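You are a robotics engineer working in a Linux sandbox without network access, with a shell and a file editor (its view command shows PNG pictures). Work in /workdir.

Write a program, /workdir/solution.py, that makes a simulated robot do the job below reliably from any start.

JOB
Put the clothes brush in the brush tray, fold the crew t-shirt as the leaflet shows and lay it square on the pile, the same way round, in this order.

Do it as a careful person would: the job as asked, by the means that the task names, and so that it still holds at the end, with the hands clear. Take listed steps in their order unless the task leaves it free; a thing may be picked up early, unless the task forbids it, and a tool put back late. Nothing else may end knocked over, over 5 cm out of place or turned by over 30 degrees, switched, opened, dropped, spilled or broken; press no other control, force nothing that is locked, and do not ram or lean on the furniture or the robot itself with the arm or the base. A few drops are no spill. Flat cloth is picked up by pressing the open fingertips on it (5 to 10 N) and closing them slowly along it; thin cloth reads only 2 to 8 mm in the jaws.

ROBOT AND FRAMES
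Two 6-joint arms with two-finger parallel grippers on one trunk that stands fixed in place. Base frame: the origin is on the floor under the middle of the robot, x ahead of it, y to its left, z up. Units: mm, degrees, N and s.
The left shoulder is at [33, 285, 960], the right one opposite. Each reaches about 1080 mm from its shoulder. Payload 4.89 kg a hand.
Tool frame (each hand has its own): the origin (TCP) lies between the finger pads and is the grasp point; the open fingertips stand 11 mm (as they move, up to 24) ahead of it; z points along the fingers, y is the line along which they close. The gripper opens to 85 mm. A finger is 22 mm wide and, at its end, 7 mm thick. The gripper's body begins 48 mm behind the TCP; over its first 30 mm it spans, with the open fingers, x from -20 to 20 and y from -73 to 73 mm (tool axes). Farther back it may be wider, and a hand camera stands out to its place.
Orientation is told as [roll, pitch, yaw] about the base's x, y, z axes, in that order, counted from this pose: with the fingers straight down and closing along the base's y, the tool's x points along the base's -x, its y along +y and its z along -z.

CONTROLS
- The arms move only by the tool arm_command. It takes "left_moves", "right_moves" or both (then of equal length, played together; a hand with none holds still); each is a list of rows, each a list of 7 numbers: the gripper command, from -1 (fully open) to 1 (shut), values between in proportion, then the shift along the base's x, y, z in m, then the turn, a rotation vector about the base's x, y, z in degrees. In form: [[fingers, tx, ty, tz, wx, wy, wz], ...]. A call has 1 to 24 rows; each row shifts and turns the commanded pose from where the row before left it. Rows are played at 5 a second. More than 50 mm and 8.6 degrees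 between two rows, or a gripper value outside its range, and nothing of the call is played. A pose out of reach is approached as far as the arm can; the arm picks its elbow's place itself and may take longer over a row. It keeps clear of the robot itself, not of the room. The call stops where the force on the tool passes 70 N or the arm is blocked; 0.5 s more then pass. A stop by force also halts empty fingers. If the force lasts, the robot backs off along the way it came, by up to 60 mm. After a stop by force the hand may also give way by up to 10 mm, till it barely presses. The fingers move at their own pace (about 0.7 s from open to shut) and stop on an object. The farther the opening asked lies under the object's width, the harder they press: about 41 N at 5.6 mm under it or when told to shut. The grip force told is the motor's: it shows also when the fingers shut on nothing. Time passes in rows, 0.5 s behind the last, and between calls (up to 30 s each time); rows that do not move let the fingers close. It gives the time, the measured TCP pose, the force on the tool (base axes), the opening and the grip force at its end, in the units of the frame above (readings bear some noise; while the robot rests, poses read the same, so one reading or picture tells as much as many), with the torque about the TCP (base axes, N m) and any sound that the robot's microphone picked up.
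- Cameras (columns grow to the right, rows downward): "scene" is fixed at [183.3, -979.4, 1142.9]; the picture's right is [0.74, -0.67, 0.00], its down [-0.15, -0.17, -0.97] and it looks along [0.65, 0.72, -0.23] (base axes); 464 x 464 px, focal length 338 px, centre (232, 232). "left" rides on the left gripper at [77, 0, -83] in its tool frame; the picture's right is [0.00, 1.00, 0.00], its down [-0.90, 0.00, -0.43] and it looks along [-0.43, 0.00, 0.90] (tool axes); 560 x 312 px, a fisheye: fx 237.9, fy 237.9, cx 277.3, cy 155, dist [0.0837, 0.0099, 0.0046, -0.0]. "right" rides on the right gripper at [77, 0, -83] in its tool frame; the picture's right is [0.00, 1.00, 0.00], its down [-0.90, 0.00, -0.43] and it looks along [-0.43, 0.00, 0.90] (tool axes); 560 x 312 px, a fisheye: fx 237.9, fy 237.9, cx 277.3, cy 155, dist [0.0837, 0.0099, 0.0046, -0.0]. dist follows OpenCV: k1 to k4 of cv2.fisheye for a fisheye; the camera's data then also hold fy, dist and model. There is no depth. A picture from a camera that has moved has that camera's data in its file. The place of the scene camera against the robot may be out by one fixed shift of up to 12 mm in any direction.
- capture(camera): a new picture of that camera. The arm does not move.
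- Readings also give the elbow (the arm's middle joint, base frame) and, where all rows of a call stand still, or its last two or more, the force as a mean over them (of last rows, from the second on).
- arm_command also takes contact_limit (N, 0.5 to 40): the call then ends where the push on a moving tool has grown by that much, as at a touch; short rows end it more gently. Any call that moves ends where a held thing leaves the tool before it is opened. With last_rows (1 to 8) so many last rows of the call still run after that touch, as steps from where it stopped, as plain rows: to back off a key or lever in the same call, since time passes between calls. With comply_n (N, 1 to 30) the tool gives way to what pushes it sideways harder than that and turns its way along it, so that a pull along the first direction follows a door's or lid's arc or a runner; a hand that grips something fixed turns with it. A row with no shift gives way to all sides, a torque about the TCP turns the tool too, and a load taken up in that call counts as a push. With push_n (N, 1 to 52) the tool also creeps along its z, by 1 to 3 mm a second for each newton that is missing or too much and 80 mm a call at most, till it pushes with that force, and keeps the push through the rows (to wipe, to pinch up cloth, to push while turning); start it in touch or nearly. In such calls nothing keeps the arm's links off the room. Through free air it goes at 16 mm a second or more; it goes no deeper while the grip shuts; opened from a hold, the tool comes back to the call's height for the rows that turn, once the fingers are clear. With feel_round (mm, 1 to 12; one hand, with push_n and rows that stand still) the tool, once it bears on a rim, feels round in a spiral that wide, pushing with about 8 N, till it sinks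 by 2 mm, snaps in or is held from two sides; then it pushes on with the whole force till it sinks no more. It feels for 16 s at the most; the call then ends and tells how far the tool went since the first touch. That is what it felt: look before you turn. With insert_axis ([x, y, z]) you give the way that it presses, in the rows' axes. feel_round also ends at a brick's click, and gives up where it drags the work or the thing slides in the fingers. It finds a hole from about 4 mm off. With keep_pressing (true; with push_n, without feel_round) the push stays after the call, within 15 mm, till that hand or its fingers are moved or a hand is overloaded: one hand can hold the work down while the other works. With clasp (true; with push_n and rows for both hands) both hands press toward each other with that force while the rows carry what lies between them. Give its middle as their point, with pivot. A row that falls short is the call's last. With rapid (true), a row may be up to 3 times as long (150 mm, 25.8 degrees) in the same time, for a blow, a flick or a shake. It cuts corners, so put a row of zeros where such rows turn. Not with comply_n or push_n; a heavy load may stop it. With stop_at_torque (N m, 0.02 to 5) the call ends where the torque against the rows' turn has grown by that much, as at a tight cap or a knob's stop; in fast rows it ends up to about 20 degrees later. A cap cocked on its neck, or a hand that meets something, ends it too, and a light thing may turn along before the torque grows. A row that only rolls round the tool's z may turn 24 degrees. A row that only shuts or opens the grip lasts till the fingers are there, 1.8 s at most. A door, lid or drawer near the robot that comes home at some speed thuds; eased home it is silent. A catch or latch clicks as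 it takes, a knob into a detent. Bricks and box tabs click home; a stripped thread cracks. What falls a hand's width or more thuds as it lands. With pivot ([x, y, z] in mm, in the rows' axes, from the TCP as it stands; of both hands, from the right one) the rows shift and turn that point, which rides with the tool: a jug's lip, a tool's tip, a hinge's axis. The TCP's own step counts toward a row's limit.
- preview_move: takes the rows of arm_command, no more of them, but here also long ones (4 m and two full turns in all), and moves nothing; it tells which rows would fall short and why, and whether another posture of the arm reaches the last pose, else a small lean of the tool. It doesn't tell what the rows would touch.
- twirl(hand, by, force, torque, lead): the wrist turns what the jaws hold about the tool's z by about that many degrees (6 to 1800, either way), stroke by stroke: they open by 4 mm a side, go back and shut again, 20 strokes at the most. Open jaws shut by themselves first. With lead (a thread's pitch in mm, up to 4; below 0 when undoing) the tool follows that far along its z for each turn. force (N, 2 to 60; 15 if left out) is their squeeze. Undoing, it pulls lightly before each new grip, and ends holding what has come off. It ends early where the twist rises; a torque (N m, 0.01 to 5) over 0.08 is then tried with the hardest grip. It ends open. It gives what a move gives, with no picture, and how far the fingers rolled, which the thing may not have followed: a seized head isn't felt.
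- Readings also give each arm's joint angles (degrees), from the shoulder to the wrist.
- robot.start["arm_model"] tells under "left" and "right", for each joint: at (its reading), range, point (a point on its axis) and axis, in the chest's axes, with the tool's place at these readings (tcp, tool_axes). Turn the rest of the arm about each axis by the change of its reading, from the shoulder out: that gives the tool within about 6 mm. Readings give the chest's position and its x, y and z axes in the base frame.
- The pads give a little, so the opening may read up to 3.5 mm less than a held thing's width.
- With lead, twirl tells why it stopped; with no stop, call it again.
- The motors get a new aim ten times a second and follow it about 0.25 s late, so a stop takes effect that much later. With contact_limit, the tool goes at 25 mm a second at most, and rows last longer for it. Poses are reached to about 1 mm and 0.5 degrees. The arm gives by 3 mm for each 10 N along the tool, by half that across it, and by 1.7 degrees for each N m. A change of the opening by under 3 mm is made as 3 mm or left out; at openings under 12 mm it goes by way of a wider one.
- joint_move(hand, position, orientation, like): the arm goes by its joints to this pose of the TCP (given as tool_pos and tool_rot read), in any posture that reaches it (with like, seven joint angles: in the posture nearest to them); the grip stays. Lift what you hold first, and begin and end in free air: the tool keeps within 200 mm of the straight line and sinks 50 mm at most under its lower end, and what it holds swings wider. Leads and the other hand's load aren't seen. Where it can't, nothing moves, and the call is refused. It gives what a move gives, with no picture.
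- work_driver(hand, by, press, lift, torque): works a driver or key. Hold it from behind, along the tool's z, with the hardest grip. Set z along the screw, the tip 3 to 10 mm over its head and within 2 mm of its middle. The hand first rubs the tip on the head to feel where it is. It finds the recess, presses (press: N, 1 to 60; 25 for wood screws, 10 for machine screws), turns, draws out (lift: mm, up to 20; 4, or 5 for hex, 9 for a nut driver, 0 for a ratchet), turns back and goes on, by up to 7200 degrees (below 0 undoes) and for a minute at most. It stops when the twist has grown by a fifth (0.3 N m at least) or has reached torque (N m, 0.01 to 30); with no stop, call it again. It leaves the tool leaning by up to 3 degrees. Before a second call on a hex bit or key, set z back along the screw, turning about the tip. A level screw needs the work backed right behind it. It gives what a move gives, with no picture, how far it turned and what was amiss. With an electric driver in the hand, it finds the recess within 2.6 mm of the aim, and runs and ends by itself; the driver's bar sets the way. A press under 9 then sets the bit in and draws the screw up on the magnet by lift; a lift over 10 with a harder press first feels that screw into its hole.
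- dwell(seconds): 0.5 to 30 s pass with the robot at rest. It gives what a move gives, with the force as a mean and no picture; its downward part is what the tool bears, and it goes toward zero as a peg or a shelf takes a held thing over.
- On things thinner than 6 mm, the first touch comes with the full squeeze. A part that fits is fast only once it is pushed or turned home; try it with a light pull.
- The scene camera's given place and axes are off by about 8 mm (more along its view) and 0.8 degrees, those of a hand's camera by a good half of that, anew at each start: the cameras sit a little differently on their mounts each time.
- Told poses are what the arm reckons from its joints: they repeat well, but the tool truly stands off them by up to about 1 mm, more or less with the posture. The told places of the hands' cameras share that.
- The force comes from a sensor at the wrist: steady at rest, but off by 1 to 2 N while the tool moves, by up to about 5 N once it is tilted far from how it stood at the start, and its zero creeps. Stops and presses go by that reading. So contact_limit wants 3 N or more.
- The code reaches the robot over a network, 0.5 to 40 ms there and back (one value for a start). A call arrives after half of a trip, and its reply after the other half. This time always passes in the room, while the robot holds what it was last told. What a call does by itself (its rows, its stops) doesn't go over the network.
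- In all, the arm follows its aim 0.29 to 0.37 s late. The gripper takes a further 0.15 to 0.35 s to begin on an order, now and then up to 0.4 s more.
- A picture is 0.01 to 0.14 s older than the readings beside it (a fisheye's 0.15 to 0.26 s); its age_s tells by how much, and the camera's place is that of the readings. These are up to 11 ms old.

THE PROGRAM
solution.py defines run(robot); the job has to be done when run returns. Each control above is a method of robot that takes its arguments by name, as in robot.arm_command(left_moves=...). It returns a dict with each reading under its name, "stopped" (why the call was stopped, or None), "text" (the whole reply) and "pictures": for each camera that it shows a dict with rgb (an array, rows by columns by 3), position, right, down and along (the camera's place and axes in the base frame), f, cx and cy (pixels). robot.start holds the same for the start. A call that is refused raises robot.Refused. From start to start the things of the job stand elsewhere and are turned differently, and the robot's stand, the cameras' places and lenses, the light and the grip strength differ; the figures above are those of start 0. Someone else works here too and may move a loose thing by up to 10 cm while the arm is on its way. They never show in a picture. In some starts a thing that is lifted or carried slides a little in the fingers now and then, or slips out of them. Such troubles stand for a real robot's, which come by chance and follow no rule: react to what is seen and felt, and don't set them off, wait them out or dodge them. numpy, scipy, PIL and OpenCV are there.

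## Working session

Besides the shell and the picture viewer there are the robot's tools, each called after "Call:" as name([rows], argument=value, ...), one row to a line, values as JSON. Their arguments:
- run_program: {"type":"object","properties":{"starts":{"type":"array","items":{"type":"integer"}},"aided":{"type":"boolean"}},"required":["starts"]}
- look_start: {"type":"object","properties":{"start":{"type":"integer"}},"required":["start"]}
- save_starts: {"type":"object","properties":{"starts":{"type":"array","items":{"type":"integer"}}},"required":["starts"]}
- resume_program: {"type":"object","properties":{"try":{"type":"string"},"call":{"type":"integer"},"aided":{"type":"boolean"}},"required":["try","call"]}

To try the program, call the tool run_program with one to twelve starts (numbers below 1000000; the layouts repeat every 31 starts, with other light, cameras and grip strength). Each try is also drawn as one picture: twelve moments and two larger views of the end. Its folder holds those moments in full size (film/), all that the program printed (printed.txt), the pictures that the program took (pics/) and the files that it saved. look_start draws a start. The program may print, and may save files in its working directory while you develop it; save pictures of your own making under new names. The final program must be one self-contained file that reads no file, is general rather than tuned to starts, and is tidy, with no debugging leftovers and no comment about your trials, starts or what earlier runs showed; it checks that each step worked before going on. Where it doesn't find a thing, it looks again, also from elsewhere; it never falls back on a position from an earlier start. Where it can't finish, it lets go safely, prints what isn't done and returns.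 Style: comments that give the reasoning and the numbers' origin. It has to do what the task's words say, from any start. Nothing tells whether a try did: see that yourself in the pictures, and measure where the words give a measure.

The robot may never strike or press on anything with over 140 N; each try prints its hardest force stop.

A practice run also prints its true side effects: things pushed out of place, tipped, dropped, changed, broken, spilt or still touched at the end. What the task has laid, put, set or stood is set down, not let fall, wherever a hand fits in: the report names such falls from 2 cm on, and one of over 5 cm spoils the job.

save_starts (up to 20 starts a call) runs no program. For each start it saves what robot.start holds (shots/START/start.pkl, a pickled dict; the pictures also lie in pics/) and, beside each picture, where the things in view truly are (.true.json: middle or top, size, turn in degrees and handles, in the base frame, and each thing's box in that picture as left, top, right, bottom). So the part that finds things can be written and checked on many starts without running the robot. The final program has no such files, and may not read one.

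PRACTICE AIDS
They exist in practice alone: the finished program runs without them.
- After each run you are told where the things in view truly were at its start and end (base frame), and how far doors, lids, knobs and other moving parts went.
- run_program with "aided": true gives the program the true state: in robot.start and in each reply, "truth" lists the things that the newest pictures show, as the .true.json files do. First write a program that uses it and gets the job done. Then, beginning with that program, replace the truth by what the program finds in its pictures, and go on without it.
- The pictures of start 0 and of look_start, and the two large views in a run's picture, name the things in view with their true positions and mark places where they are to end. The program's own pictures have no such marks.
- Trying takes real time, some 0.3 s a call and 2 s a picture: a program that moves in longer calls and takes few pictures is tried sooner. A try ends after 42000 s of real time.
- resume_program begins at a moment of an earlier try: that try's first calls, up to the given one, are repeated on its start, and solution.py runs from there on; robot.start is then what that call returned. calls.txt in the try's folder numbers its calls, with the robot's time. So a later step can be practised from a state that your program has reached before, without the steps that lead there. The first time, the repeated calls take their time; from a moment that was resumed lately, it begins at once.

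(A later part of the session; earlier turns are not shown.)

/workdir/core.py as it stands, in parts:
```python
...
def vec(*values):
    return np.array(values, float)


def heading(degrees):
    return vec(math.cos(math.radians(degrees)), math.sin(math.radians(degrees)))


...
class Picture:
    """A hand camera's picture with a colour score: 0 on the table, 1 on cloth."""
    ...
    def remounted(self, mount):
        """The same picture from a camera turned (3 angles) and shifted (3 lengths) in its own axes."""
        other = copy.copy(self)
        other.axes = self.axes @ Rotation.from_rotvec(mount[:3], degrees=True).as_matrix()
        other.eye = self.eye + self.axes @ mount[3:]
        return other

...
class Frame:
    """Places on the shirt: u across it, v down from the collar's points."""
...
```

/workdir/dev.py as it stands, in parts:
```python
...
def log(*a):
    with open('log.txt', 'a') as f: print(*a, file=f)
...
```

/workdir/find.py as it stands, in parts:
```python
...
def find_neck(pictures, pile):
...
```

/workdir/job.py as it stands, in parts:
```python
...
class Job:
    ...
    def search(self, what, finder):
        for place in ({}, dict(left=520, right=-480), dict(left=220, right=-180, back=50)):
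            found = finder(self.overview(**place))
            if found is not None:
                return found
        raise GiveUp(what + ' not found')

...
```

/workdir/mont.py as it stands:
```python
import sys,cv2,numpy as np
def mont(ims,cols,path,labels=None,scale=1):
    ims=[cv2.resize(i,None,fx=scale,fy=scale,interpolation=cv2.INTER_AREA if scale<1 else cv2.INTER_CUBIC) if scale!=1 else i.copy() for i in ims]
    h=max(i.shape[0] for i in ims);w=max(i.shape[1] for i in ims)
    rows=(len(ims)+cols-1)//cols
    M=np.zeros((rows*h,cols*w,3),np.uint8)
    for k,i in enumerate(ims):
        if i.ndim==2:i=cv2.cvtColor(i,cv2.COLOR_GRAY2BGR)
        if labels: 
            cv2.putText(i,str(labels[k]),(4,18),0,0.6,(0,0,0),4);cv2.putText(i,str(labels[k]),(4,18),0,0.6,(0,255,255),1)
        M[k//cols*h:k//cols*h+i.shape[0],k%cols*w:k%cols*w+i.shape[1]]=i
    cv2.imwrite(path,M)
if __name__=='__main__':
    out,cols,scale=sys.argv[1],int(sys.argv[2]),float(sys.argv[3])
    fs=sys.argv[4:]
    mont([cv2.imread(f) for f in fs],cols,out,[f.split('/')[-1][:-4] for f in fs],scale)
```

View /workdir/v/p1.png

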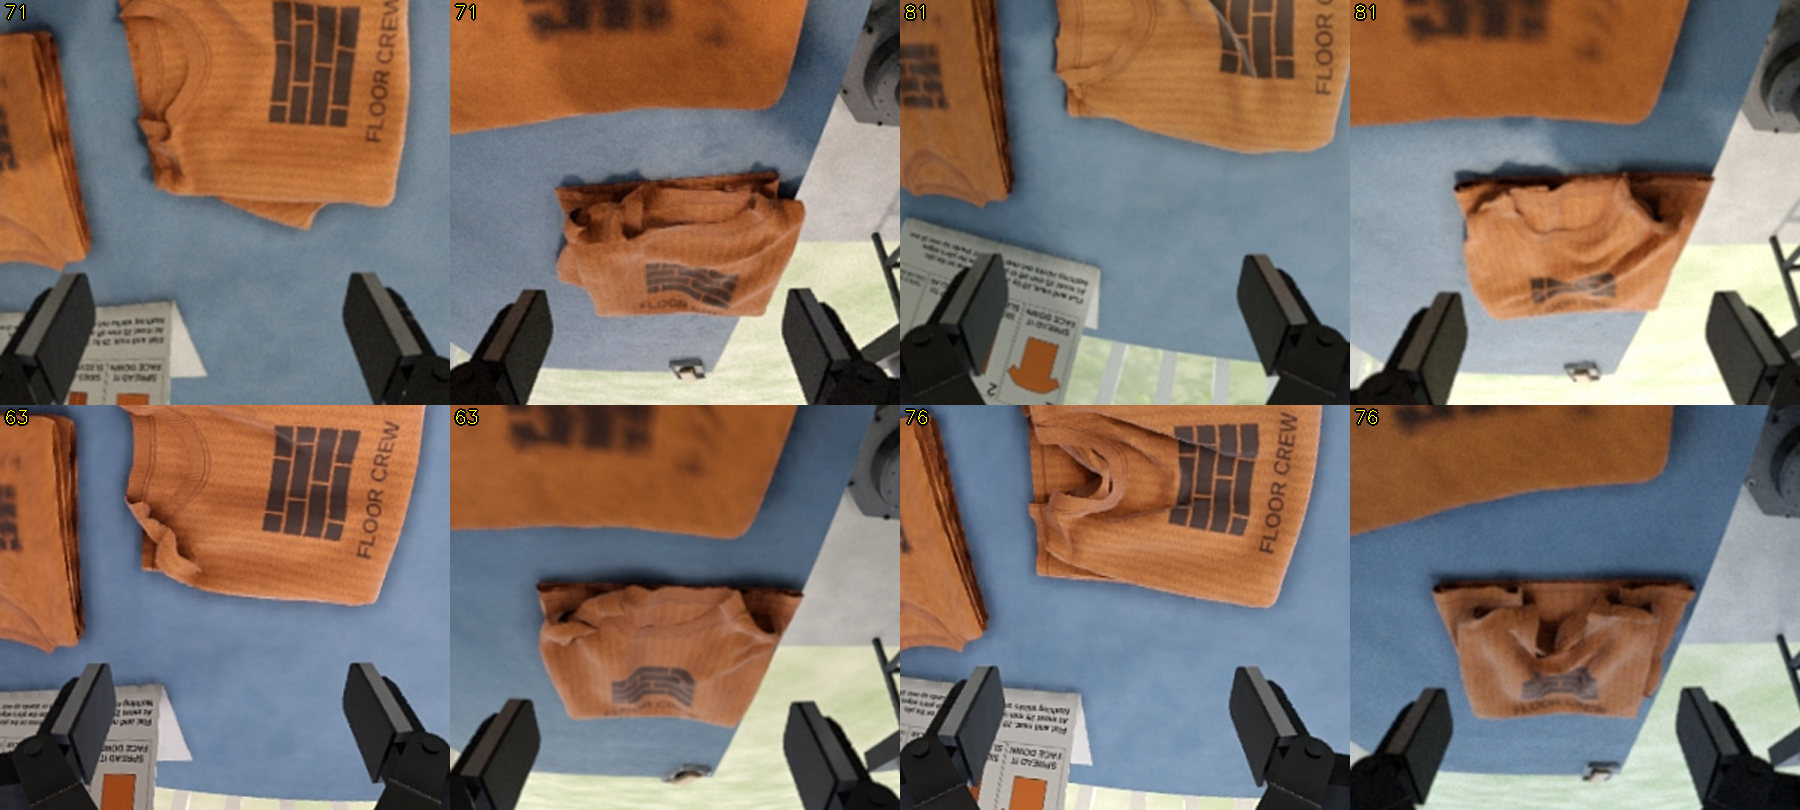

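View /workdir/v/p2.png

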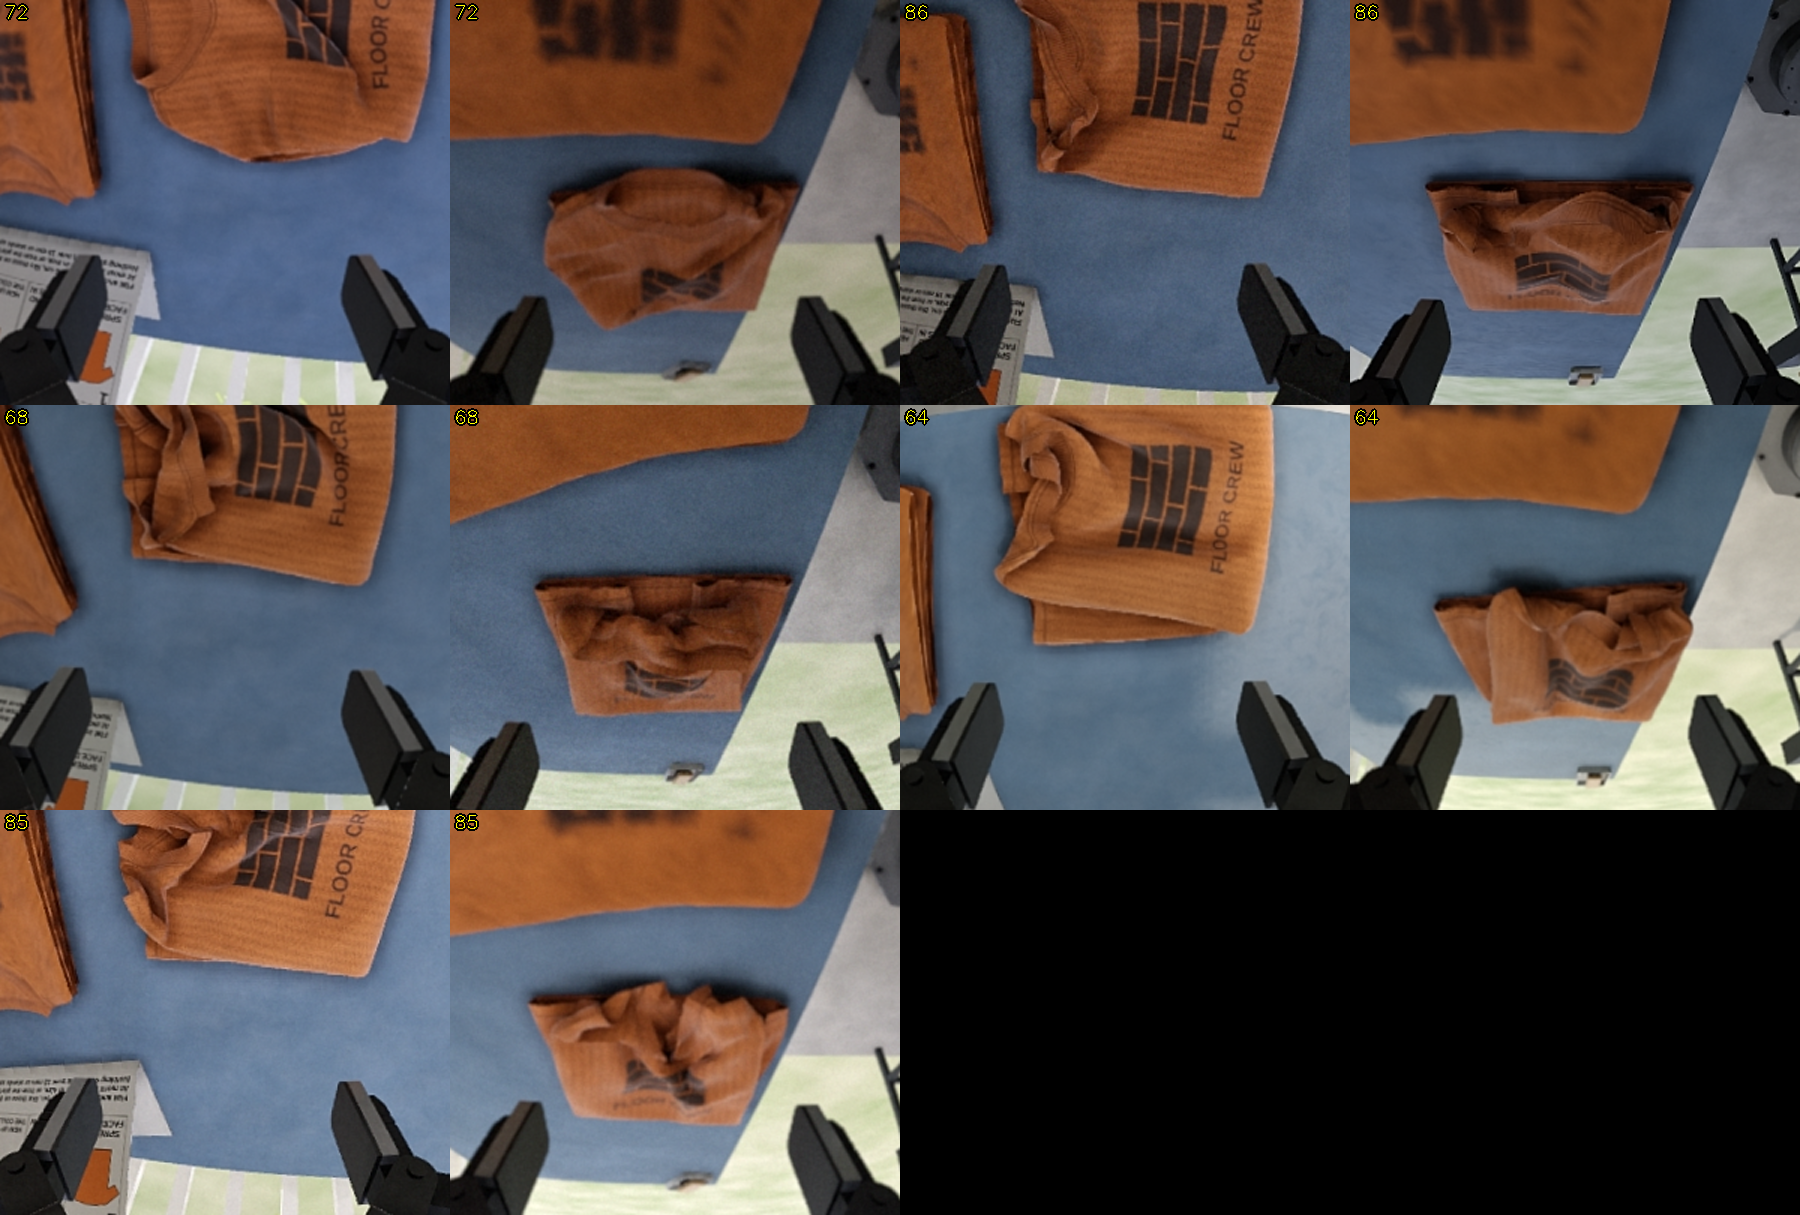

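View /workdir/v/leaf.png

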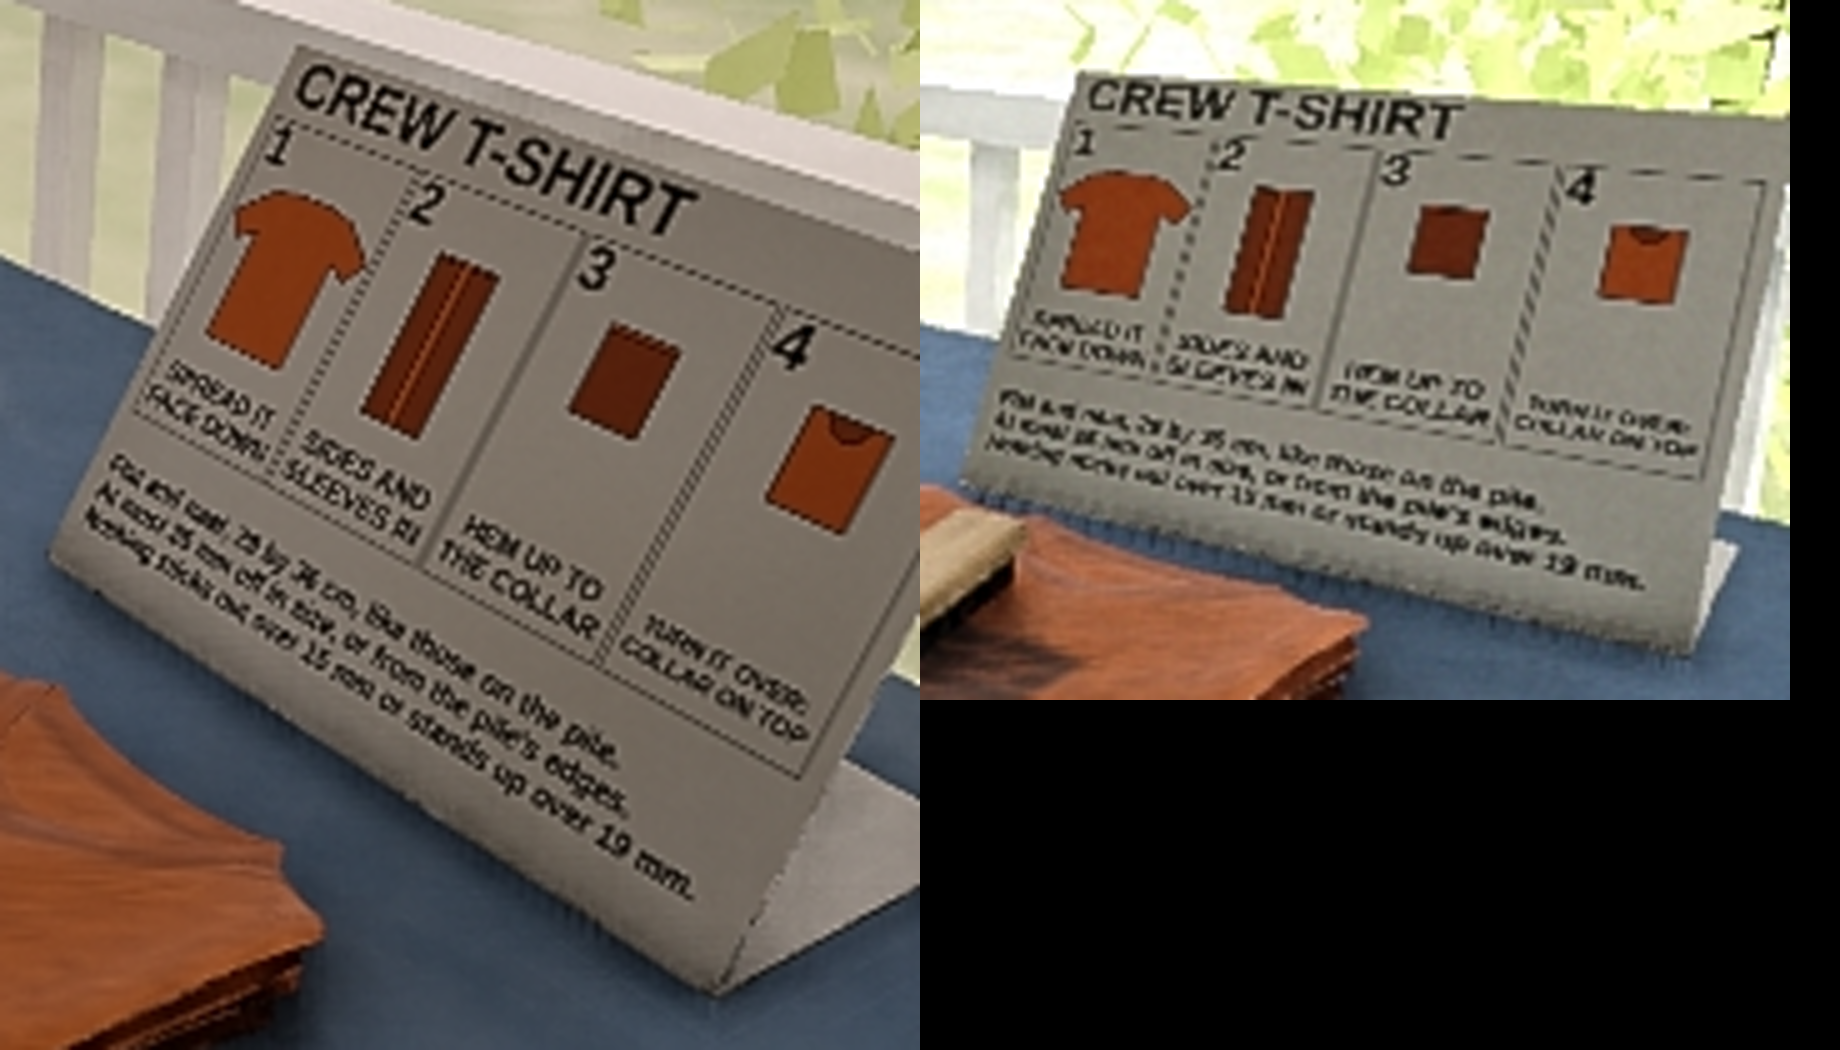

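```bash
cd /workdir; for s in 62 69 71 81 63 76 72 86 68 64 85; do echo "== $s $(head -1 runs/016_start$s/log.txt)"; grep -A1 -E "measured|^==" runs/016_start$s/log.txt | grep -oE "^== [a-z_]+|top_z': [0-9.]+" | tr '\n' ' '; echo; done; grep -m1 "orange crew" runs/016_start85/log.txt;  grep "orange crew" runs/016_start85/log.txt | tail -1
```

```text
== 62 {'sh': 157, 'g1': (140, -30, 40, 0), 'g3': (32, 26, 16, 40, 0), 'g5': ('collar', 15, 40, 34, 0, 30, 0), 'sweep': 0, 'g6': 0, 'g7': ('fold', 50, 40), 'g8': (30, 0)}
top_z': 777.0 == fold_near_side top_z': 779.0 == draw_near top_z': 779.0 == fold_in_half 
== 69 {'sh': 150, 'g1': (150, -60, 40, 40), 'g3': (40, 30, 16, 20, 45), 'g5': ('collar', 15, 32, 27, 0, 30, 1), 'sweep': 0, 'g6': 0, 'g7': ('side', 50, 40), 'g8': (70, 1)}
top_z': 772.0 == fold_near_side top_z': 769.0 == draw_near top_z': 769.0 == fold_in_half 
== 71 {'sh': 157, 'g1': (140, -30, 20, 50), 'g3': (32, 26, 30, 40, 45), 'g5': ('slope', 24, 40, 34, 0, 48, 0), 'sweep': 45, 'g6': 30, 'g7': ('fold', 40, 46), 'g8': (70, 0)}
top_z': 789.0 == fold_near_side top_z': 789.0 == draw_near top_z': 789.0 == fold_in_half top_z': 789.0 == turn_round top_z': 790.0 == lift_onto_pile == square_up top_z': 833.0 top_z': 823.0 
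== 81 {'sh': 150, 'g1': (140, -30, 40, 0), 'g3': (26, 20, 16, 20, 0), 'g5': ('slope', 24, 32, 26, 12, 48, 1), 'sweep': 0, 'g6': 30, 'g7': ('side', 40, 32), 'g8': (30, 1)}
top_z': 769.0 == fold_near_side top_z': 769.0 == draw_near top_z': 769.0 == fold_in_half top_z': 773.0 top_z': 790.0 top_z': 800.0 == turn_round top_z': 795.0 == lift_onto_pile == square_up top_z': 832.0 top_z': 841.0 
== 63 {'sh': 157, 'g1': (150, -60, 40, 40), 'g3': (32, 26, 16, 40, 0), 'g5': ('slope', 24, 40, 46, 0, 48, 1), 'sweep': 45, 'g6': 0, 'g7': ('one', 50, 40), 'g8': (30, 0)}
top_z': 771.0 == fold_near_side top_z': 777.0 == draw_near top_z': 777.0 == fold_in_half top_z': 788.0 top_z': 794.0 == turn_round top_z': 794.0 == lift_onto_pile == square_up top_z': 829.0 
== 76 {'sh': 150, 'g1': (140, -30, 20, 50), 'g3': (40, 30, 16, 20, 45), 'g5': ('slope', 24, 28, 22, 0, 48, 0), 'sweep': 0, 'g6': 0, 'g7': ('side', 40, 46), 'g8': (70, 1)}
top_z': 767.0 == fold_near_side top_z': 768.0 == draw_near top_z': 768.0 == fold_in_half top_z': 787.0 == turn_round top_z': 787.0 == lift_onto_pile == square_up top_z': 820.0 top_z': 813.0 top_z': 813.0 top_z': 817.0 top_z': 817.0 
== 72 {'sh': 150, 'g1': (150, -60, 40, 40), 'g3': (26, 20, 16, 20, 0), 'g5': ('slope', 35, 36, 30, 0, 0, 0), 'sweep': 45, 'g6': 30, 'g7': ('side', 50, 40), 'g8': (30, 1)}
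top_z': 769.0 == fold_near_side top_z': 775.0 == draw_near top_z': 774.0 == fold_in_half top_z': 810.0 == turn_round top_z': 808.0 top_z': 807.0 == lift_onto_pile == square_up top_z': 828.0 top_z': 828.0 top_z': 828.0 
== 86 {'sh': 157, 'g1': (140, -30, 20, 50), 'g3': (32, 26, 16, 40, 0), 'g5': ('corner', 50, 40, 38, 0, 0, 1), 'sweep': 0, 'g6': 0, 'g7': ('fold', 40, 46), 'g8': (30, 0)}
top_z': 769.0 == fold_near_side top_z': 768.0 == draw_near top_z': 769.0 == fold_in_half top_z': 814.0 top_z': 793.0 == turn_round top_z': 794.0 == lift_onto_pile 
== 68 {'sh': 150, 'g1': (140, -30, 40, 0), 'g3': (40, 30, 16, 20, 45), 'g5': ('corner', 50, 34, 32, 0, -60, 0), 'sweep': 0, 'g6': 0, 'g7': ('side', 40, 32), 'g8': (70, 1)}
top_z': 768.0 == fold_near_side top_z': 768.0 == draw_near top_z': 768.0 == fold_in_half top_z': 807.0 == turn_round top_z': 829.0 == lift_onto_pile == square_up top_z': 821.0 top_z': 819.0 
== 64 {'sh': 157, 'g1': (150, -60, 40, 40), 'g3': (32, 26, 30, 40, 45), 'g5': ('slope', 30, 36, 30, 0, 55, 1), 'sweep': 45, 'g6': 30, 'g7': ('one', 50, 40), 'g8': (70, 0)}
top_z': 767.0 == fold_near_side top_z': 771.0 == draw_near top_z': 770.0 == fold_in_half top_z': 792.0 top_z': 796.0 == turn_round top_z': 795.0 == lift_onto_pile == square_up top_z': 852.0 
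== 85 {'sh': 150, 'g1': (140, -30, 20, 50), 'g3': (26, 20, 16, 20, 0), 'g5': ('slope', 30, 36, 30, 10, 55, 0), 'sweep': 0, 'g6': 30, 'g7': ('side', 40, 46), 'g8': (30, 1)}
top_z': 770.0 == fold_near_side top_z': 772.0 == draw_near top_z': 768.0 == fold_in_half top_z': 785.0 == turn_round top_z': 784.0 top_z': 784.0 == lift_onto_pile == square_up top_z': 815.0 top_z': 815.0 
   truth {'name': 'orange crew t-shirt', 'centre': [898.0, 218.0, 750.0], 'corners': [[931.0, -112.0, 742.0], [1087.0, 348.0, 761.0], [884.0, 572.0, 742.0], [698.0, 102.0, 741.0]], 'top_z': 809.0, 'own_corners': [[977.0, 111.0, 791.0], [820.0, 285.0, 766.0], [951.0, -94.0, 741.0], [909.0, 563.0, 741.0]], 'lies_open': 0.48, 'neck': [1078.0, 270.0, 742.0]}
   truth {'name': 'orange crew t-shirt', 'centre': [862.0, -290.0, 784.0], 'corners': [[715.0, -419.0, 783.0], [1036.0, -460.0, 788.0], [984.0, -114.0, 749.0], [719.0, -151.0, 775.0]], 'top_z': 815.0, 'own_corners': [[1003.0, -180.0, 777.0], [1011.0, -363.0, 795.0], [846.0, -396.0, 788.0], [842.0, -227.0, 785.0]], 'lies_open': 0.3, 'neck': [1027.0, -328.0, 781.0]}
```

```bash
cd /workdir
cat > lay.py <<'EOF'
import json,glob,numpy as np
from core import *
for n in range(31):
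    T={}
    for f in sorted(glob.glob(f'shots/{n}/pics/*.true.json')):
        d=json.load(open(f));d=d if isinstance(d,list) else d['things']
        for t in d: T.setdefault(t['name'],[]); T[t['name']]+= [t] if all(t['centre']!=o['centre'] for o in T[t['name']]) else []
    if not T: print(n,'none');continue
    c=T['orange crew t-shirt'][0]['centre'];dx,dy=round(c[0]-845),round(c[1]-15)
    ps=sorted(T['folded crew t-shirt'],key=lambda t:-t['centre'][2]);pc=ps[0];ang=pc['yaw']+90
    pile=Frame(*(vec(*pc['centre'][:2])+heading(ang)*181),ang)
    tr=T.get('brush tray',[{}])[0]
    print(n,dx,dy,'pile',[(p['centre'][:2],p['yaw']+90) for p in ps],'side',pile(-143,vec(0,372))[:,1].round(),'tray',tr.get('centre'),tr.get('yaw'),[k for k in T if k not in('orange crew t-shirt','folded crew t-shirt','brush tray','clothes brush')])
EOF
python lay.py; cd runs/016_start71/pics; python ../../../mont.py ../../../v/a.png 3 1.1 093_left.png 111_right.png 112_scene.png 118_scene.png 124_left.png 125_right.png
```

```text
Traceback (most recent call last):
  File "/workdir/lay.py", line 7, in <module>
    for t in d: T.setdefault(t['name'],[]); T[t['name']]+= [t] if all(t['centre']!=o['centre'] for o in T[t['name']]) else []
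                                                                  ~~~^^^^^^^^^^^^^^^^^^^^^^^^^^^^^^^^^^^^^^^^^^^^^^^^
  File "/workdir/lay.py", line 7, in <genexpr>
    for t in d: T.setdefault(t['name'],[]); T[t['name']]+= [t] if all(t['centre']!=o['centre'] for o in T[t['name']]) else []
                                                                      ~^^^^^^^^^^
KeyError: 'centre'
```

View /workdir/v/a.png

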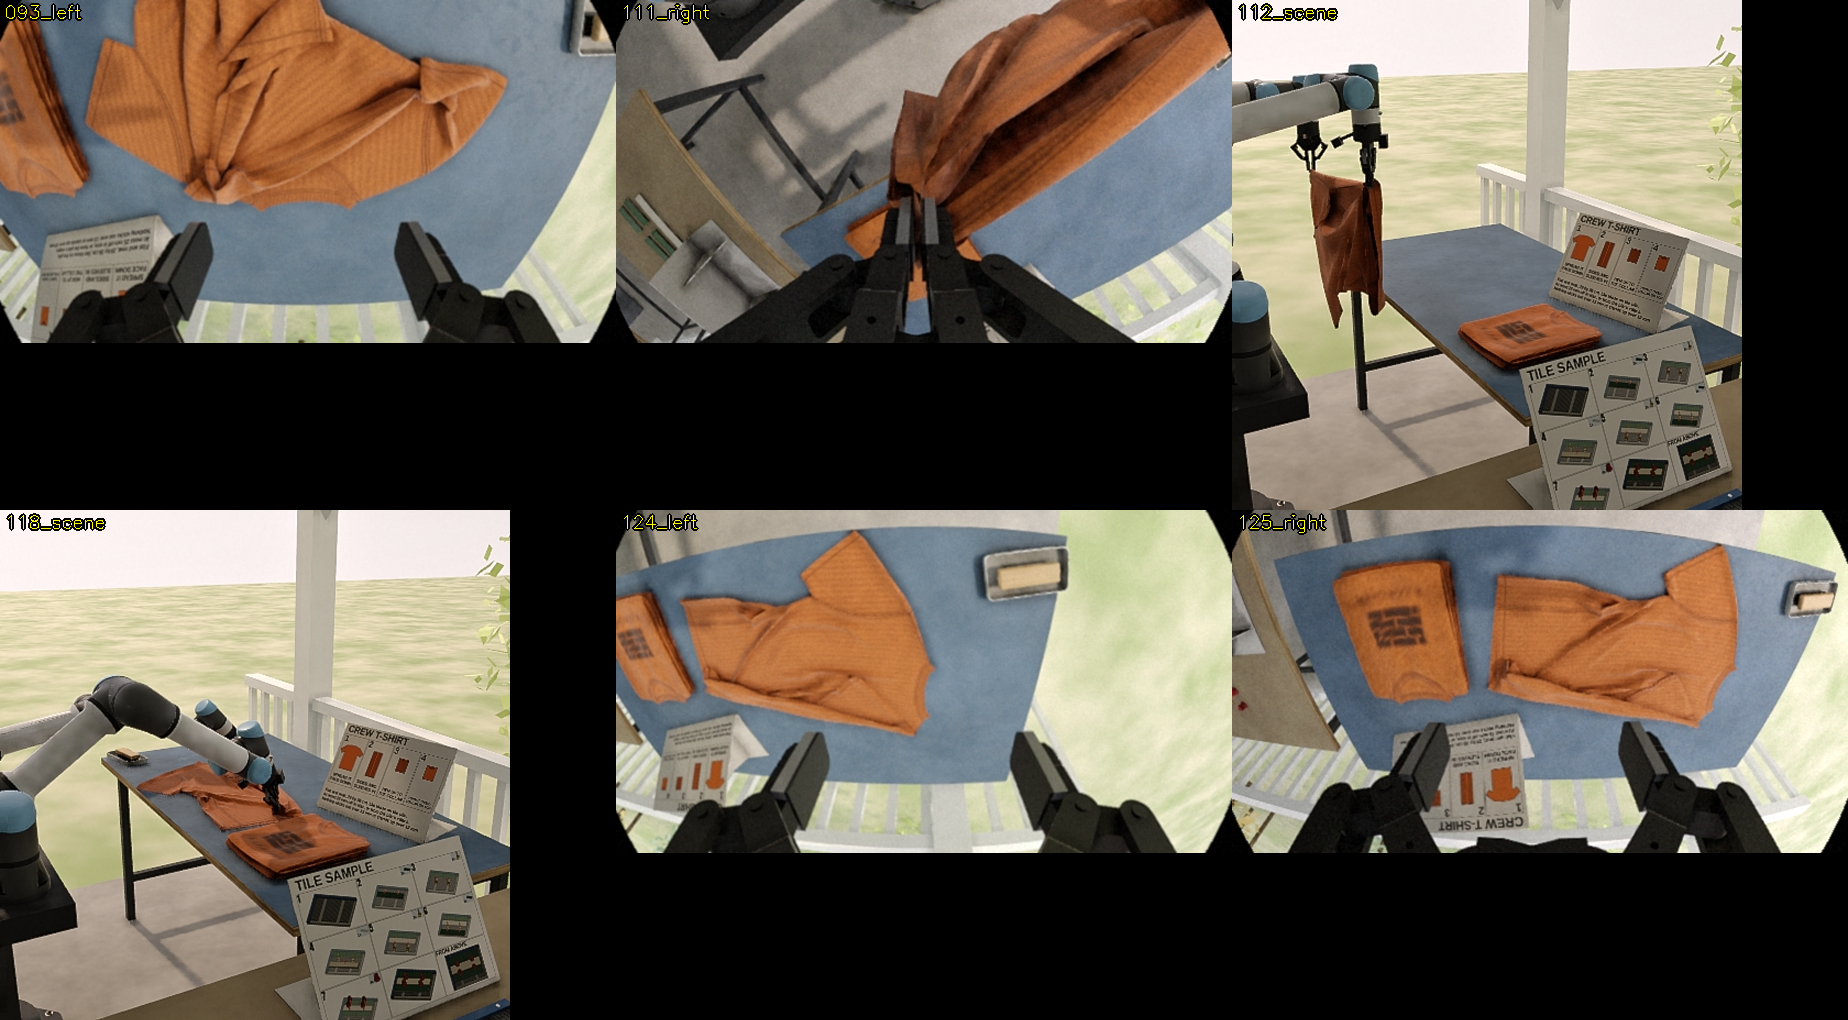

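```bash
cd /workdir; sed -i "s/for t in d: T.setdefault/for t in [t for t in d if 'centre' in t]: T.setdefault/" lay.py; python lay.py; for s in 62 69 71 81 63 76 72 86 68 64 85; do echo "== $s $(grep -m1 '^neck' runs/016_start$s/log.txt) $(grep -m1 'truth.*orange crew' runs/016_start$s/log.txt | grep -oE "'own_corners': ..[-0-9., ]+|'neck.*")"; grep -m1 pinched runs/016_start$s/log.txt; grep  '^hang' runs/016_start$s/log.txt | tail -1 | cut -c1-30;  grep -m1 FIT runs/016_start$s/log.txt; done
python - <<'EOF'
import glob,cv2
from mont import mont
ims=[];lab=[]
for s in '62 69 71 81 63 76 72 86 68 64 85'.split():
    fs=sorted(glob.glob(f'runs/016_start{s}/pics/*.png'))
    k=[i for i,f in enumerate(fs) if 'scene' in f and '000' not in f]
    a=fs[k[0]-3];b=fs[k[0]-1];c=fs[k[1]-1]
    for f in (a,b,c): ims.append(cv2.imread(f)[40:260,180:380]);lab.append(s+':'+f.split('/')[-1][:5])
mont(ims,9,'v/a.png',lab,1.05)
EOF
```

```text
== 62 neck [1058.1   57.1] 1.0580963775055716 'own_corners': [[928.0, -83.0, 786.0
'neck': [1026.0, 75.0, 742.0]}
  pinched t=121.7 real=977 l:[991.5 211.8 757.8] F[-0.5, -0.4, -0.7] gap 3.9/7.1 r:[954.2 -80.7 782.3] F[0.5, 0.0, -0.3] gap 3.1/24.3 
hang span 605.0 tension 2.3 t=
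  FIT   [ 997.6  379.    78.8  150.8  139.  -243.   688.4   11.8    4.1] seen 0.92 good 0.85
== 69 neck [1047.6   57.5] 1.370500410322501 'own_corners': [[926.0, -83.0, 787.0
'neck': [1029.0, 65.0, 742.0]}
  pinched t=97.3 real=844 l:[983.  206.2 758.7] F[0.2, 0.3, 0.4] gap 3.6/6.6 r:[944.7 -81.7 782.5] F[0.8, 0.3, -0.6] gap 2.5/27.9 
hang span 615.0 tension 2.0 t=
  FIT   [ 980.5  409.2   76.7  144.9  140.4 -237.9  686.6    7.8    0.2] seen 0.87 good 0.81
== 71 neck [1053.4  112.5] 1.3945247178974938 'own_corners': [[927.0, -29.0, 785.0
'neck': [1026.0, 119.0, 742.0]}
  pinched t=118.7 real=922 l:[984.6 267.  757.1] F[-0.2, -0.1, -1.3] gap 4.4/7.0 r:[950.4 -27.7 783.5] F[0.5, 1.0, -0.9] gap 3.1/28.5 
hang span 595.0 tension 2.2 t=
  FIT   [ 990.8  422.7   85.   145.    61.8 -233.6  666.1    4.8   20.7] seen 0.87 good 0.75
== 81 neck [1046.   105.6] 1.4477536908825717 'own_corners': [[926.0, -37.0, 787.0
'neck': [1026.0, 128.0, 742.0]}
  pinched t=99.3 real=839 l:[980.1 253.3 757.8] F[-0.6, 0.4, -1.7] gap 4.5/33.8 r:[943.4 -35.3 782.8] F[-0.6, 0.3, 0.4] gap 2.7/33.8 
hang span 625.0 tension 2.5 t=
  FIT   [1006.5  431.2   77.   131.6  144.1 -231.8  681.4    8.2    2.7] seen 0.96 good 0.95
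== 63 neck [1043.8  155.8] 1.560630689404366 'own_corners': [[926.0, 13.0, 789.0
'neck': [1027.0, 169.0, 743.0]}
  pinched t=95.7 real=656 l:[976.3 311.1 757.2] F[0.4, 0.0, 0.2] gap 3.8/7.3 r:[940.   15.2 783.5] F[1.2, 0.3, 0.3] gap 2.9/26.1 
hang span 625.0 tension 2.8 t=
  FIT   [1010.   538.6   77.3  142.4  137.  -235.5  683.4    7.3    2.6] seen 0.96 good 0.94
== 76 neck [1043.3  154.8] 1.4744413264837544 'own_corners': [[926.0, 12.0, 790.0
'neck': [1028.0, 170.0, 743.0]}
  pinched t=114.9 real=882 l:[977.8 303.2 756.5] F[-1.7, 0.2, 0.4] gap 3.3/19.8 r:[940.6  14.1 782.9] F[0.5, -0.9, -1.1] gap 2.9/20.2 
hang span 625.0 tension 3.0 t=
  FIT   [ 997.4  503.7   78.4  139.2  135.5 -234.8  679.7    6.9    0.6] seen 0.96 good 0.95
== 72 neck [1095.7  155.9] 1.4289797126521817 'own_corners': [[976.0, 13.0, 791.0
'neck': [1076.0, 179.0, 742.0]}
  pinched t=100.3 real=777 l:[1029.6  304.   758.1] F[0.7, -1.1, 0.1] gap 3.8/41.8 r:[991.5  15.3 785.1] F[0.0, -1.4, -0.7] gap 2.6/41.4 
hang span 625.0 tension 2.1 t=
  FIT   [1005.5  536.2   80.9  134.1  137.4 -236.   681.1    6.3   -2.6] seen 0.88 good 0.85
== 86 neck [1042.8  207. ] 1.4321565274461456 'own_corners': [[926.0, 65.0, 789.0
'neck': [1027.0, 220.0, 743.0]}
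  pinched t=98.7 real=688 l:[974.4 362.5 757.9] F[-0.2, -0.7, -1.4] gap 4.1/8.1 r:[939.3  67.1 782. ] F[0.1, 0.9, -0.8] gap 2.3/32.5 
hang span 615.0 tension 2.2 t=
  FIT   [ 998.8  523.    77.8  148.8  147.5 -234.   682.9    8.1    1.3] seen 0.96 good 0.91
== 68 neck [1102.   207.7] 0.9003346997418747 'own_corners': [[977.0, 64.0, 792.0
'neck': [1078.0, 221.0, 742.0]}
  pinched t=120.5 real=810 l:[1038.1  356.1  758.5] F[0.8, -0.8, 0.0] gap 3.2/29.3 r:[998.2  67.5 788.8] F[-0.6, 0.4, -0.5] gap 2.8/28.4 
hang span 625.0 tension 2.6 t=
  FIT   [ 998.8  560.9   80.4  151.7  145.8 -240.6  690.3    3.5   -7.3] seen 0.83 good 0.77
== 64 neck [1045.1  257.6] 1.7102330872207714 'own_corners': [[926.0, 115.0, 789.0
'neck': [1027.0, 270.0, 742.0]}
  pinched t=97.0 real=724 l:[977.4 411.2 757.4] F[-0.5, -0.5, 0.5] gap 4.3/4.2 r:[943.2 117.8 784.9] F[-0.1, 0.2, 0.3] gap 2.7/24.8 
hang span 625.0 tension 2.5 t=
  FIT   [ 997.6  616.4   77.7  149.7  140.5 -232.9  688.     8.     7.4] seen 0.95 good 0.94
== 85 neck [1093.6  253.6] 1.1827030044434665 'own_corners': [[977.0, 111.0, 791.0
'neck': [1078.0, 270.0, 742.0]}
  pinched t=95.8 real=685 l:[1029.9  401.8  758. ] F[-0.4, -0.2, -1.0] gap 3.5/29.7 r:[990.2 113.7 790.7] F[-0.3, -3.0, 2.6] gap 2.5/30.1 
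hang span 625.0 tension 2.2 t=
  FIT   [1017.3  591.7   76.9  131.4  160.2 -237.4  683.1    3.1   -6.3] seen 0.82 good 0.78Traceback (most recent call last):
  File "/workdir/lay.py", line 10, in <module>
    ps=sorted(T['folded crew t-shirt'],key=lambda t:-t['centre'][2]);pc=ps[0];ang=pc['yaw']+90
              ~^^^^^^^^^^^^^^^^^^^^^^^
KeyError: 'folded crew t-shirt'
```

View /workdir/v/a.png

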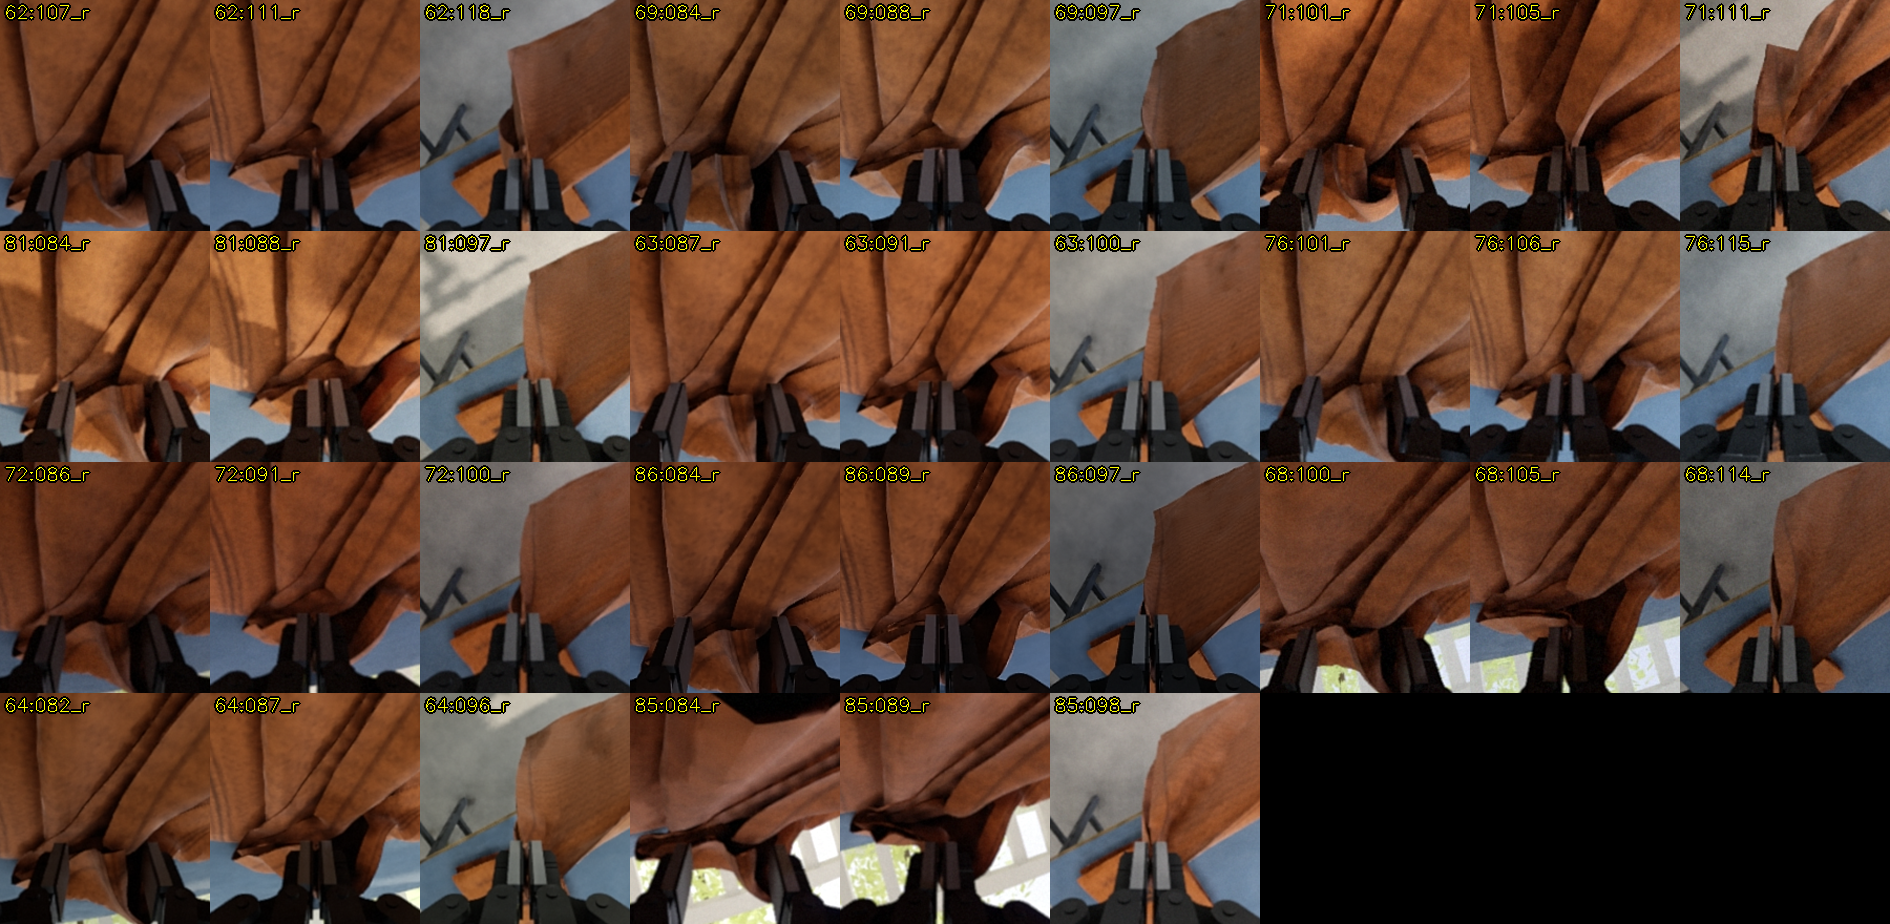

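```bash
cd /workdir; cat > dv.py <<'EOF'
# dev loader: solution's functions + run pictures
import glob,json,re,sys,ast
exec(open('/workdir/core.py').read()+open('/workdir/arms.py').read()+open('/workdir/find.py').read())
np.set_printoptions(precision=1, suppress=True, linewidth=200)
def load(f,mount=None):
    d=json.load(open(f[:-4]+'.json'));d['rgb']=cv2.imread(f)[...,::-1].copy()
    p=Picture(d)
    return p if mount is None else p.remounted(mount)
class Run:
    def __init__(s,run,n):
        s.dir=f'/workdir/runs/{run}_start{n}';s.log=open(s.dir+'/log.txt').read()
        m=re.search(r'mount (\[.*?\]) (\[.*?\])',s.log);s.mount={'left':np.array(eval(m[1])),'right':np.array(eval(m[2]))}
        s.files=sorted(glob.glob(s.dir+'/pics/*.png'))
    def pic(s,f,raw=False): return load(f,None if raw else s.mount['left' if 'left' in f else 'right'])
    def truths(s,name): return [t for t in (ast.literal_eval(l.strip()[6:]) for l in s.log.split('\n') if l.strip().startswith('truth')) if t['name']==name]
    def pile(s):
        t=max(s.truths('folded crew t-shirt')[:2],key=lambda t:t['centre'][2]);a=t['yaw']+90
        return Frame(*(vec(*t['centre'][:2])+heading(a)*181),a)
EOF
cat > t7.py <<'EOF'
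from dv import *
for n in [62,69,71,81,63,76,72,86,68,64,85]:
    r=Run('016',n);pile=r.pile()
    k=[i for i,f in enumerate(r.files) if f.endswith('left.png') and abs(json.load(open(f[:-4]+'.json'))['position'][2]-1100)<6][0]
    out=[]
    for f in r.files[k-2:k+1]:
        for raw in (0,1):
            q=find_neck([r.pic(f,raw)],pile);out.append(None if q is None else np.round([*q.origin,q.angle],1))
    print(n,*out,r.mount['left'],json.load(open(r.files[k][:-4]+'.json')).get('age_s'))
EOF
python t7.py; cat shots/0/pics/000_scene.true.json | head -c 1500; ls shots | wc -l
```

```text
62 None None None None [1058.1   57.1    1.1] [1063.9   56.9    1.2] [ 0.4  0.1  0.2 -0.1 -1.3 -0.7] 0.185
69 None None None None [1047.6   57.6    1.4] [1043.6   54.5    2. ] [-0.2  0.5  0.5 -0.7  2.   1.5] 0.215
71 None None None None [1053.4  112.6    1.4] [1054.1  111.4    1.5] [0.1 0.  0.1 1.  0.7 0.5] 0.217
81 [ 0.1  0.1  0.1 -0.4 -0.4 -0.2] 0.235
63 None None None None [1043.8  155.8    1.6] [1046.1  158.1    1.7] [ 0.1  0.   0.1 -2.2 -1.3 -0.6] 0.213
76 None None None None [1043.3  154.9    1.5] [1051.1  151.3    1.8] [ 0.4  0.3  0.3  1.5 -3.  -1.8] 0.234
72 None None None None [1095.7  155.9    1.4] [1092.9  155.9    1.6] [-0.1  0.1  0.1 -0.9  1.3  1. ] 0.185
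86 [1040.1  210.7    1.8] [1048.6  207.8    2.1] None None [1042.8  207.     1.4] [1048.6  206.3    1.8] [ 0.2  0.4  0.3 -1.5 -2.7 -1.5] 0.185
68 [1102.7  204.8    1.3] [1105.1  203.4    1.1] None None [1102.1  207.7    0.9] [1103.3  206.6    0.7] [ 0.2 -0.1 -0.1  2.   1.   0.8] 0.217
64 [1044.1  259.9    1.5] [1057.6  256.     2.3] None None [1045.1  257.6    1.7] [1055.1  256.     2. ] [ 0.4  0.2  0.3  0.5 -4.8 -2.7] 0.217
85 [1090.5  253.8    1. ] [1101.4  252.9    0.7] None None [1093.6  253.6    1.2] [1102.2  253.1    0.9] [ 0.4 -0.2 -0.1  2.1 -3.6 -2.1] 0.198
{"time_s": 0.0, "things": [{"name": "clothes brush", "centre": [821.0, -484.0, 796.0], "size": [42.0, 130.0, 33.0], "yaw": -78.0, "tilt": 0, "foot_top_z": [779.0, 812.0], "box": [275, 272, 312, 302]}, {"name": "crew tray", "top": [726.0, 347.0, 744.0], "size": [89.0, 174.0], "yaw": 8.0}, {"name": "orange crew t-shirt", "centre": [845.0, 15.0, 749.0], "corners": [[871.0, -317.0, 742.0], [1051.0, 138.0, 742.0], [805.0, 370.0, 742.0], [650.0, -110.0, 742.0]], "top_z": 811.0, "own_corners": [[927.0, -86.0, 775.0], [772.0, 81.0, 765.0], [892.0, -300.0, 741.0], [832.0, 367.0, 741.0]], "lies_open": 0.5, "neck": [1032.0, 58.0, 742.0], "box": [136, 236, 260, 285]}, {"name": "brush tray", "centre": [726.0, 347.0, 751.0], "size": [95.0, 180.0, 22.0], "yaw": 8.0, "tilt": 0, "foot_top_z": [740.0, 762.0], "box": [97, 235, 140, 251]}]}33
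```

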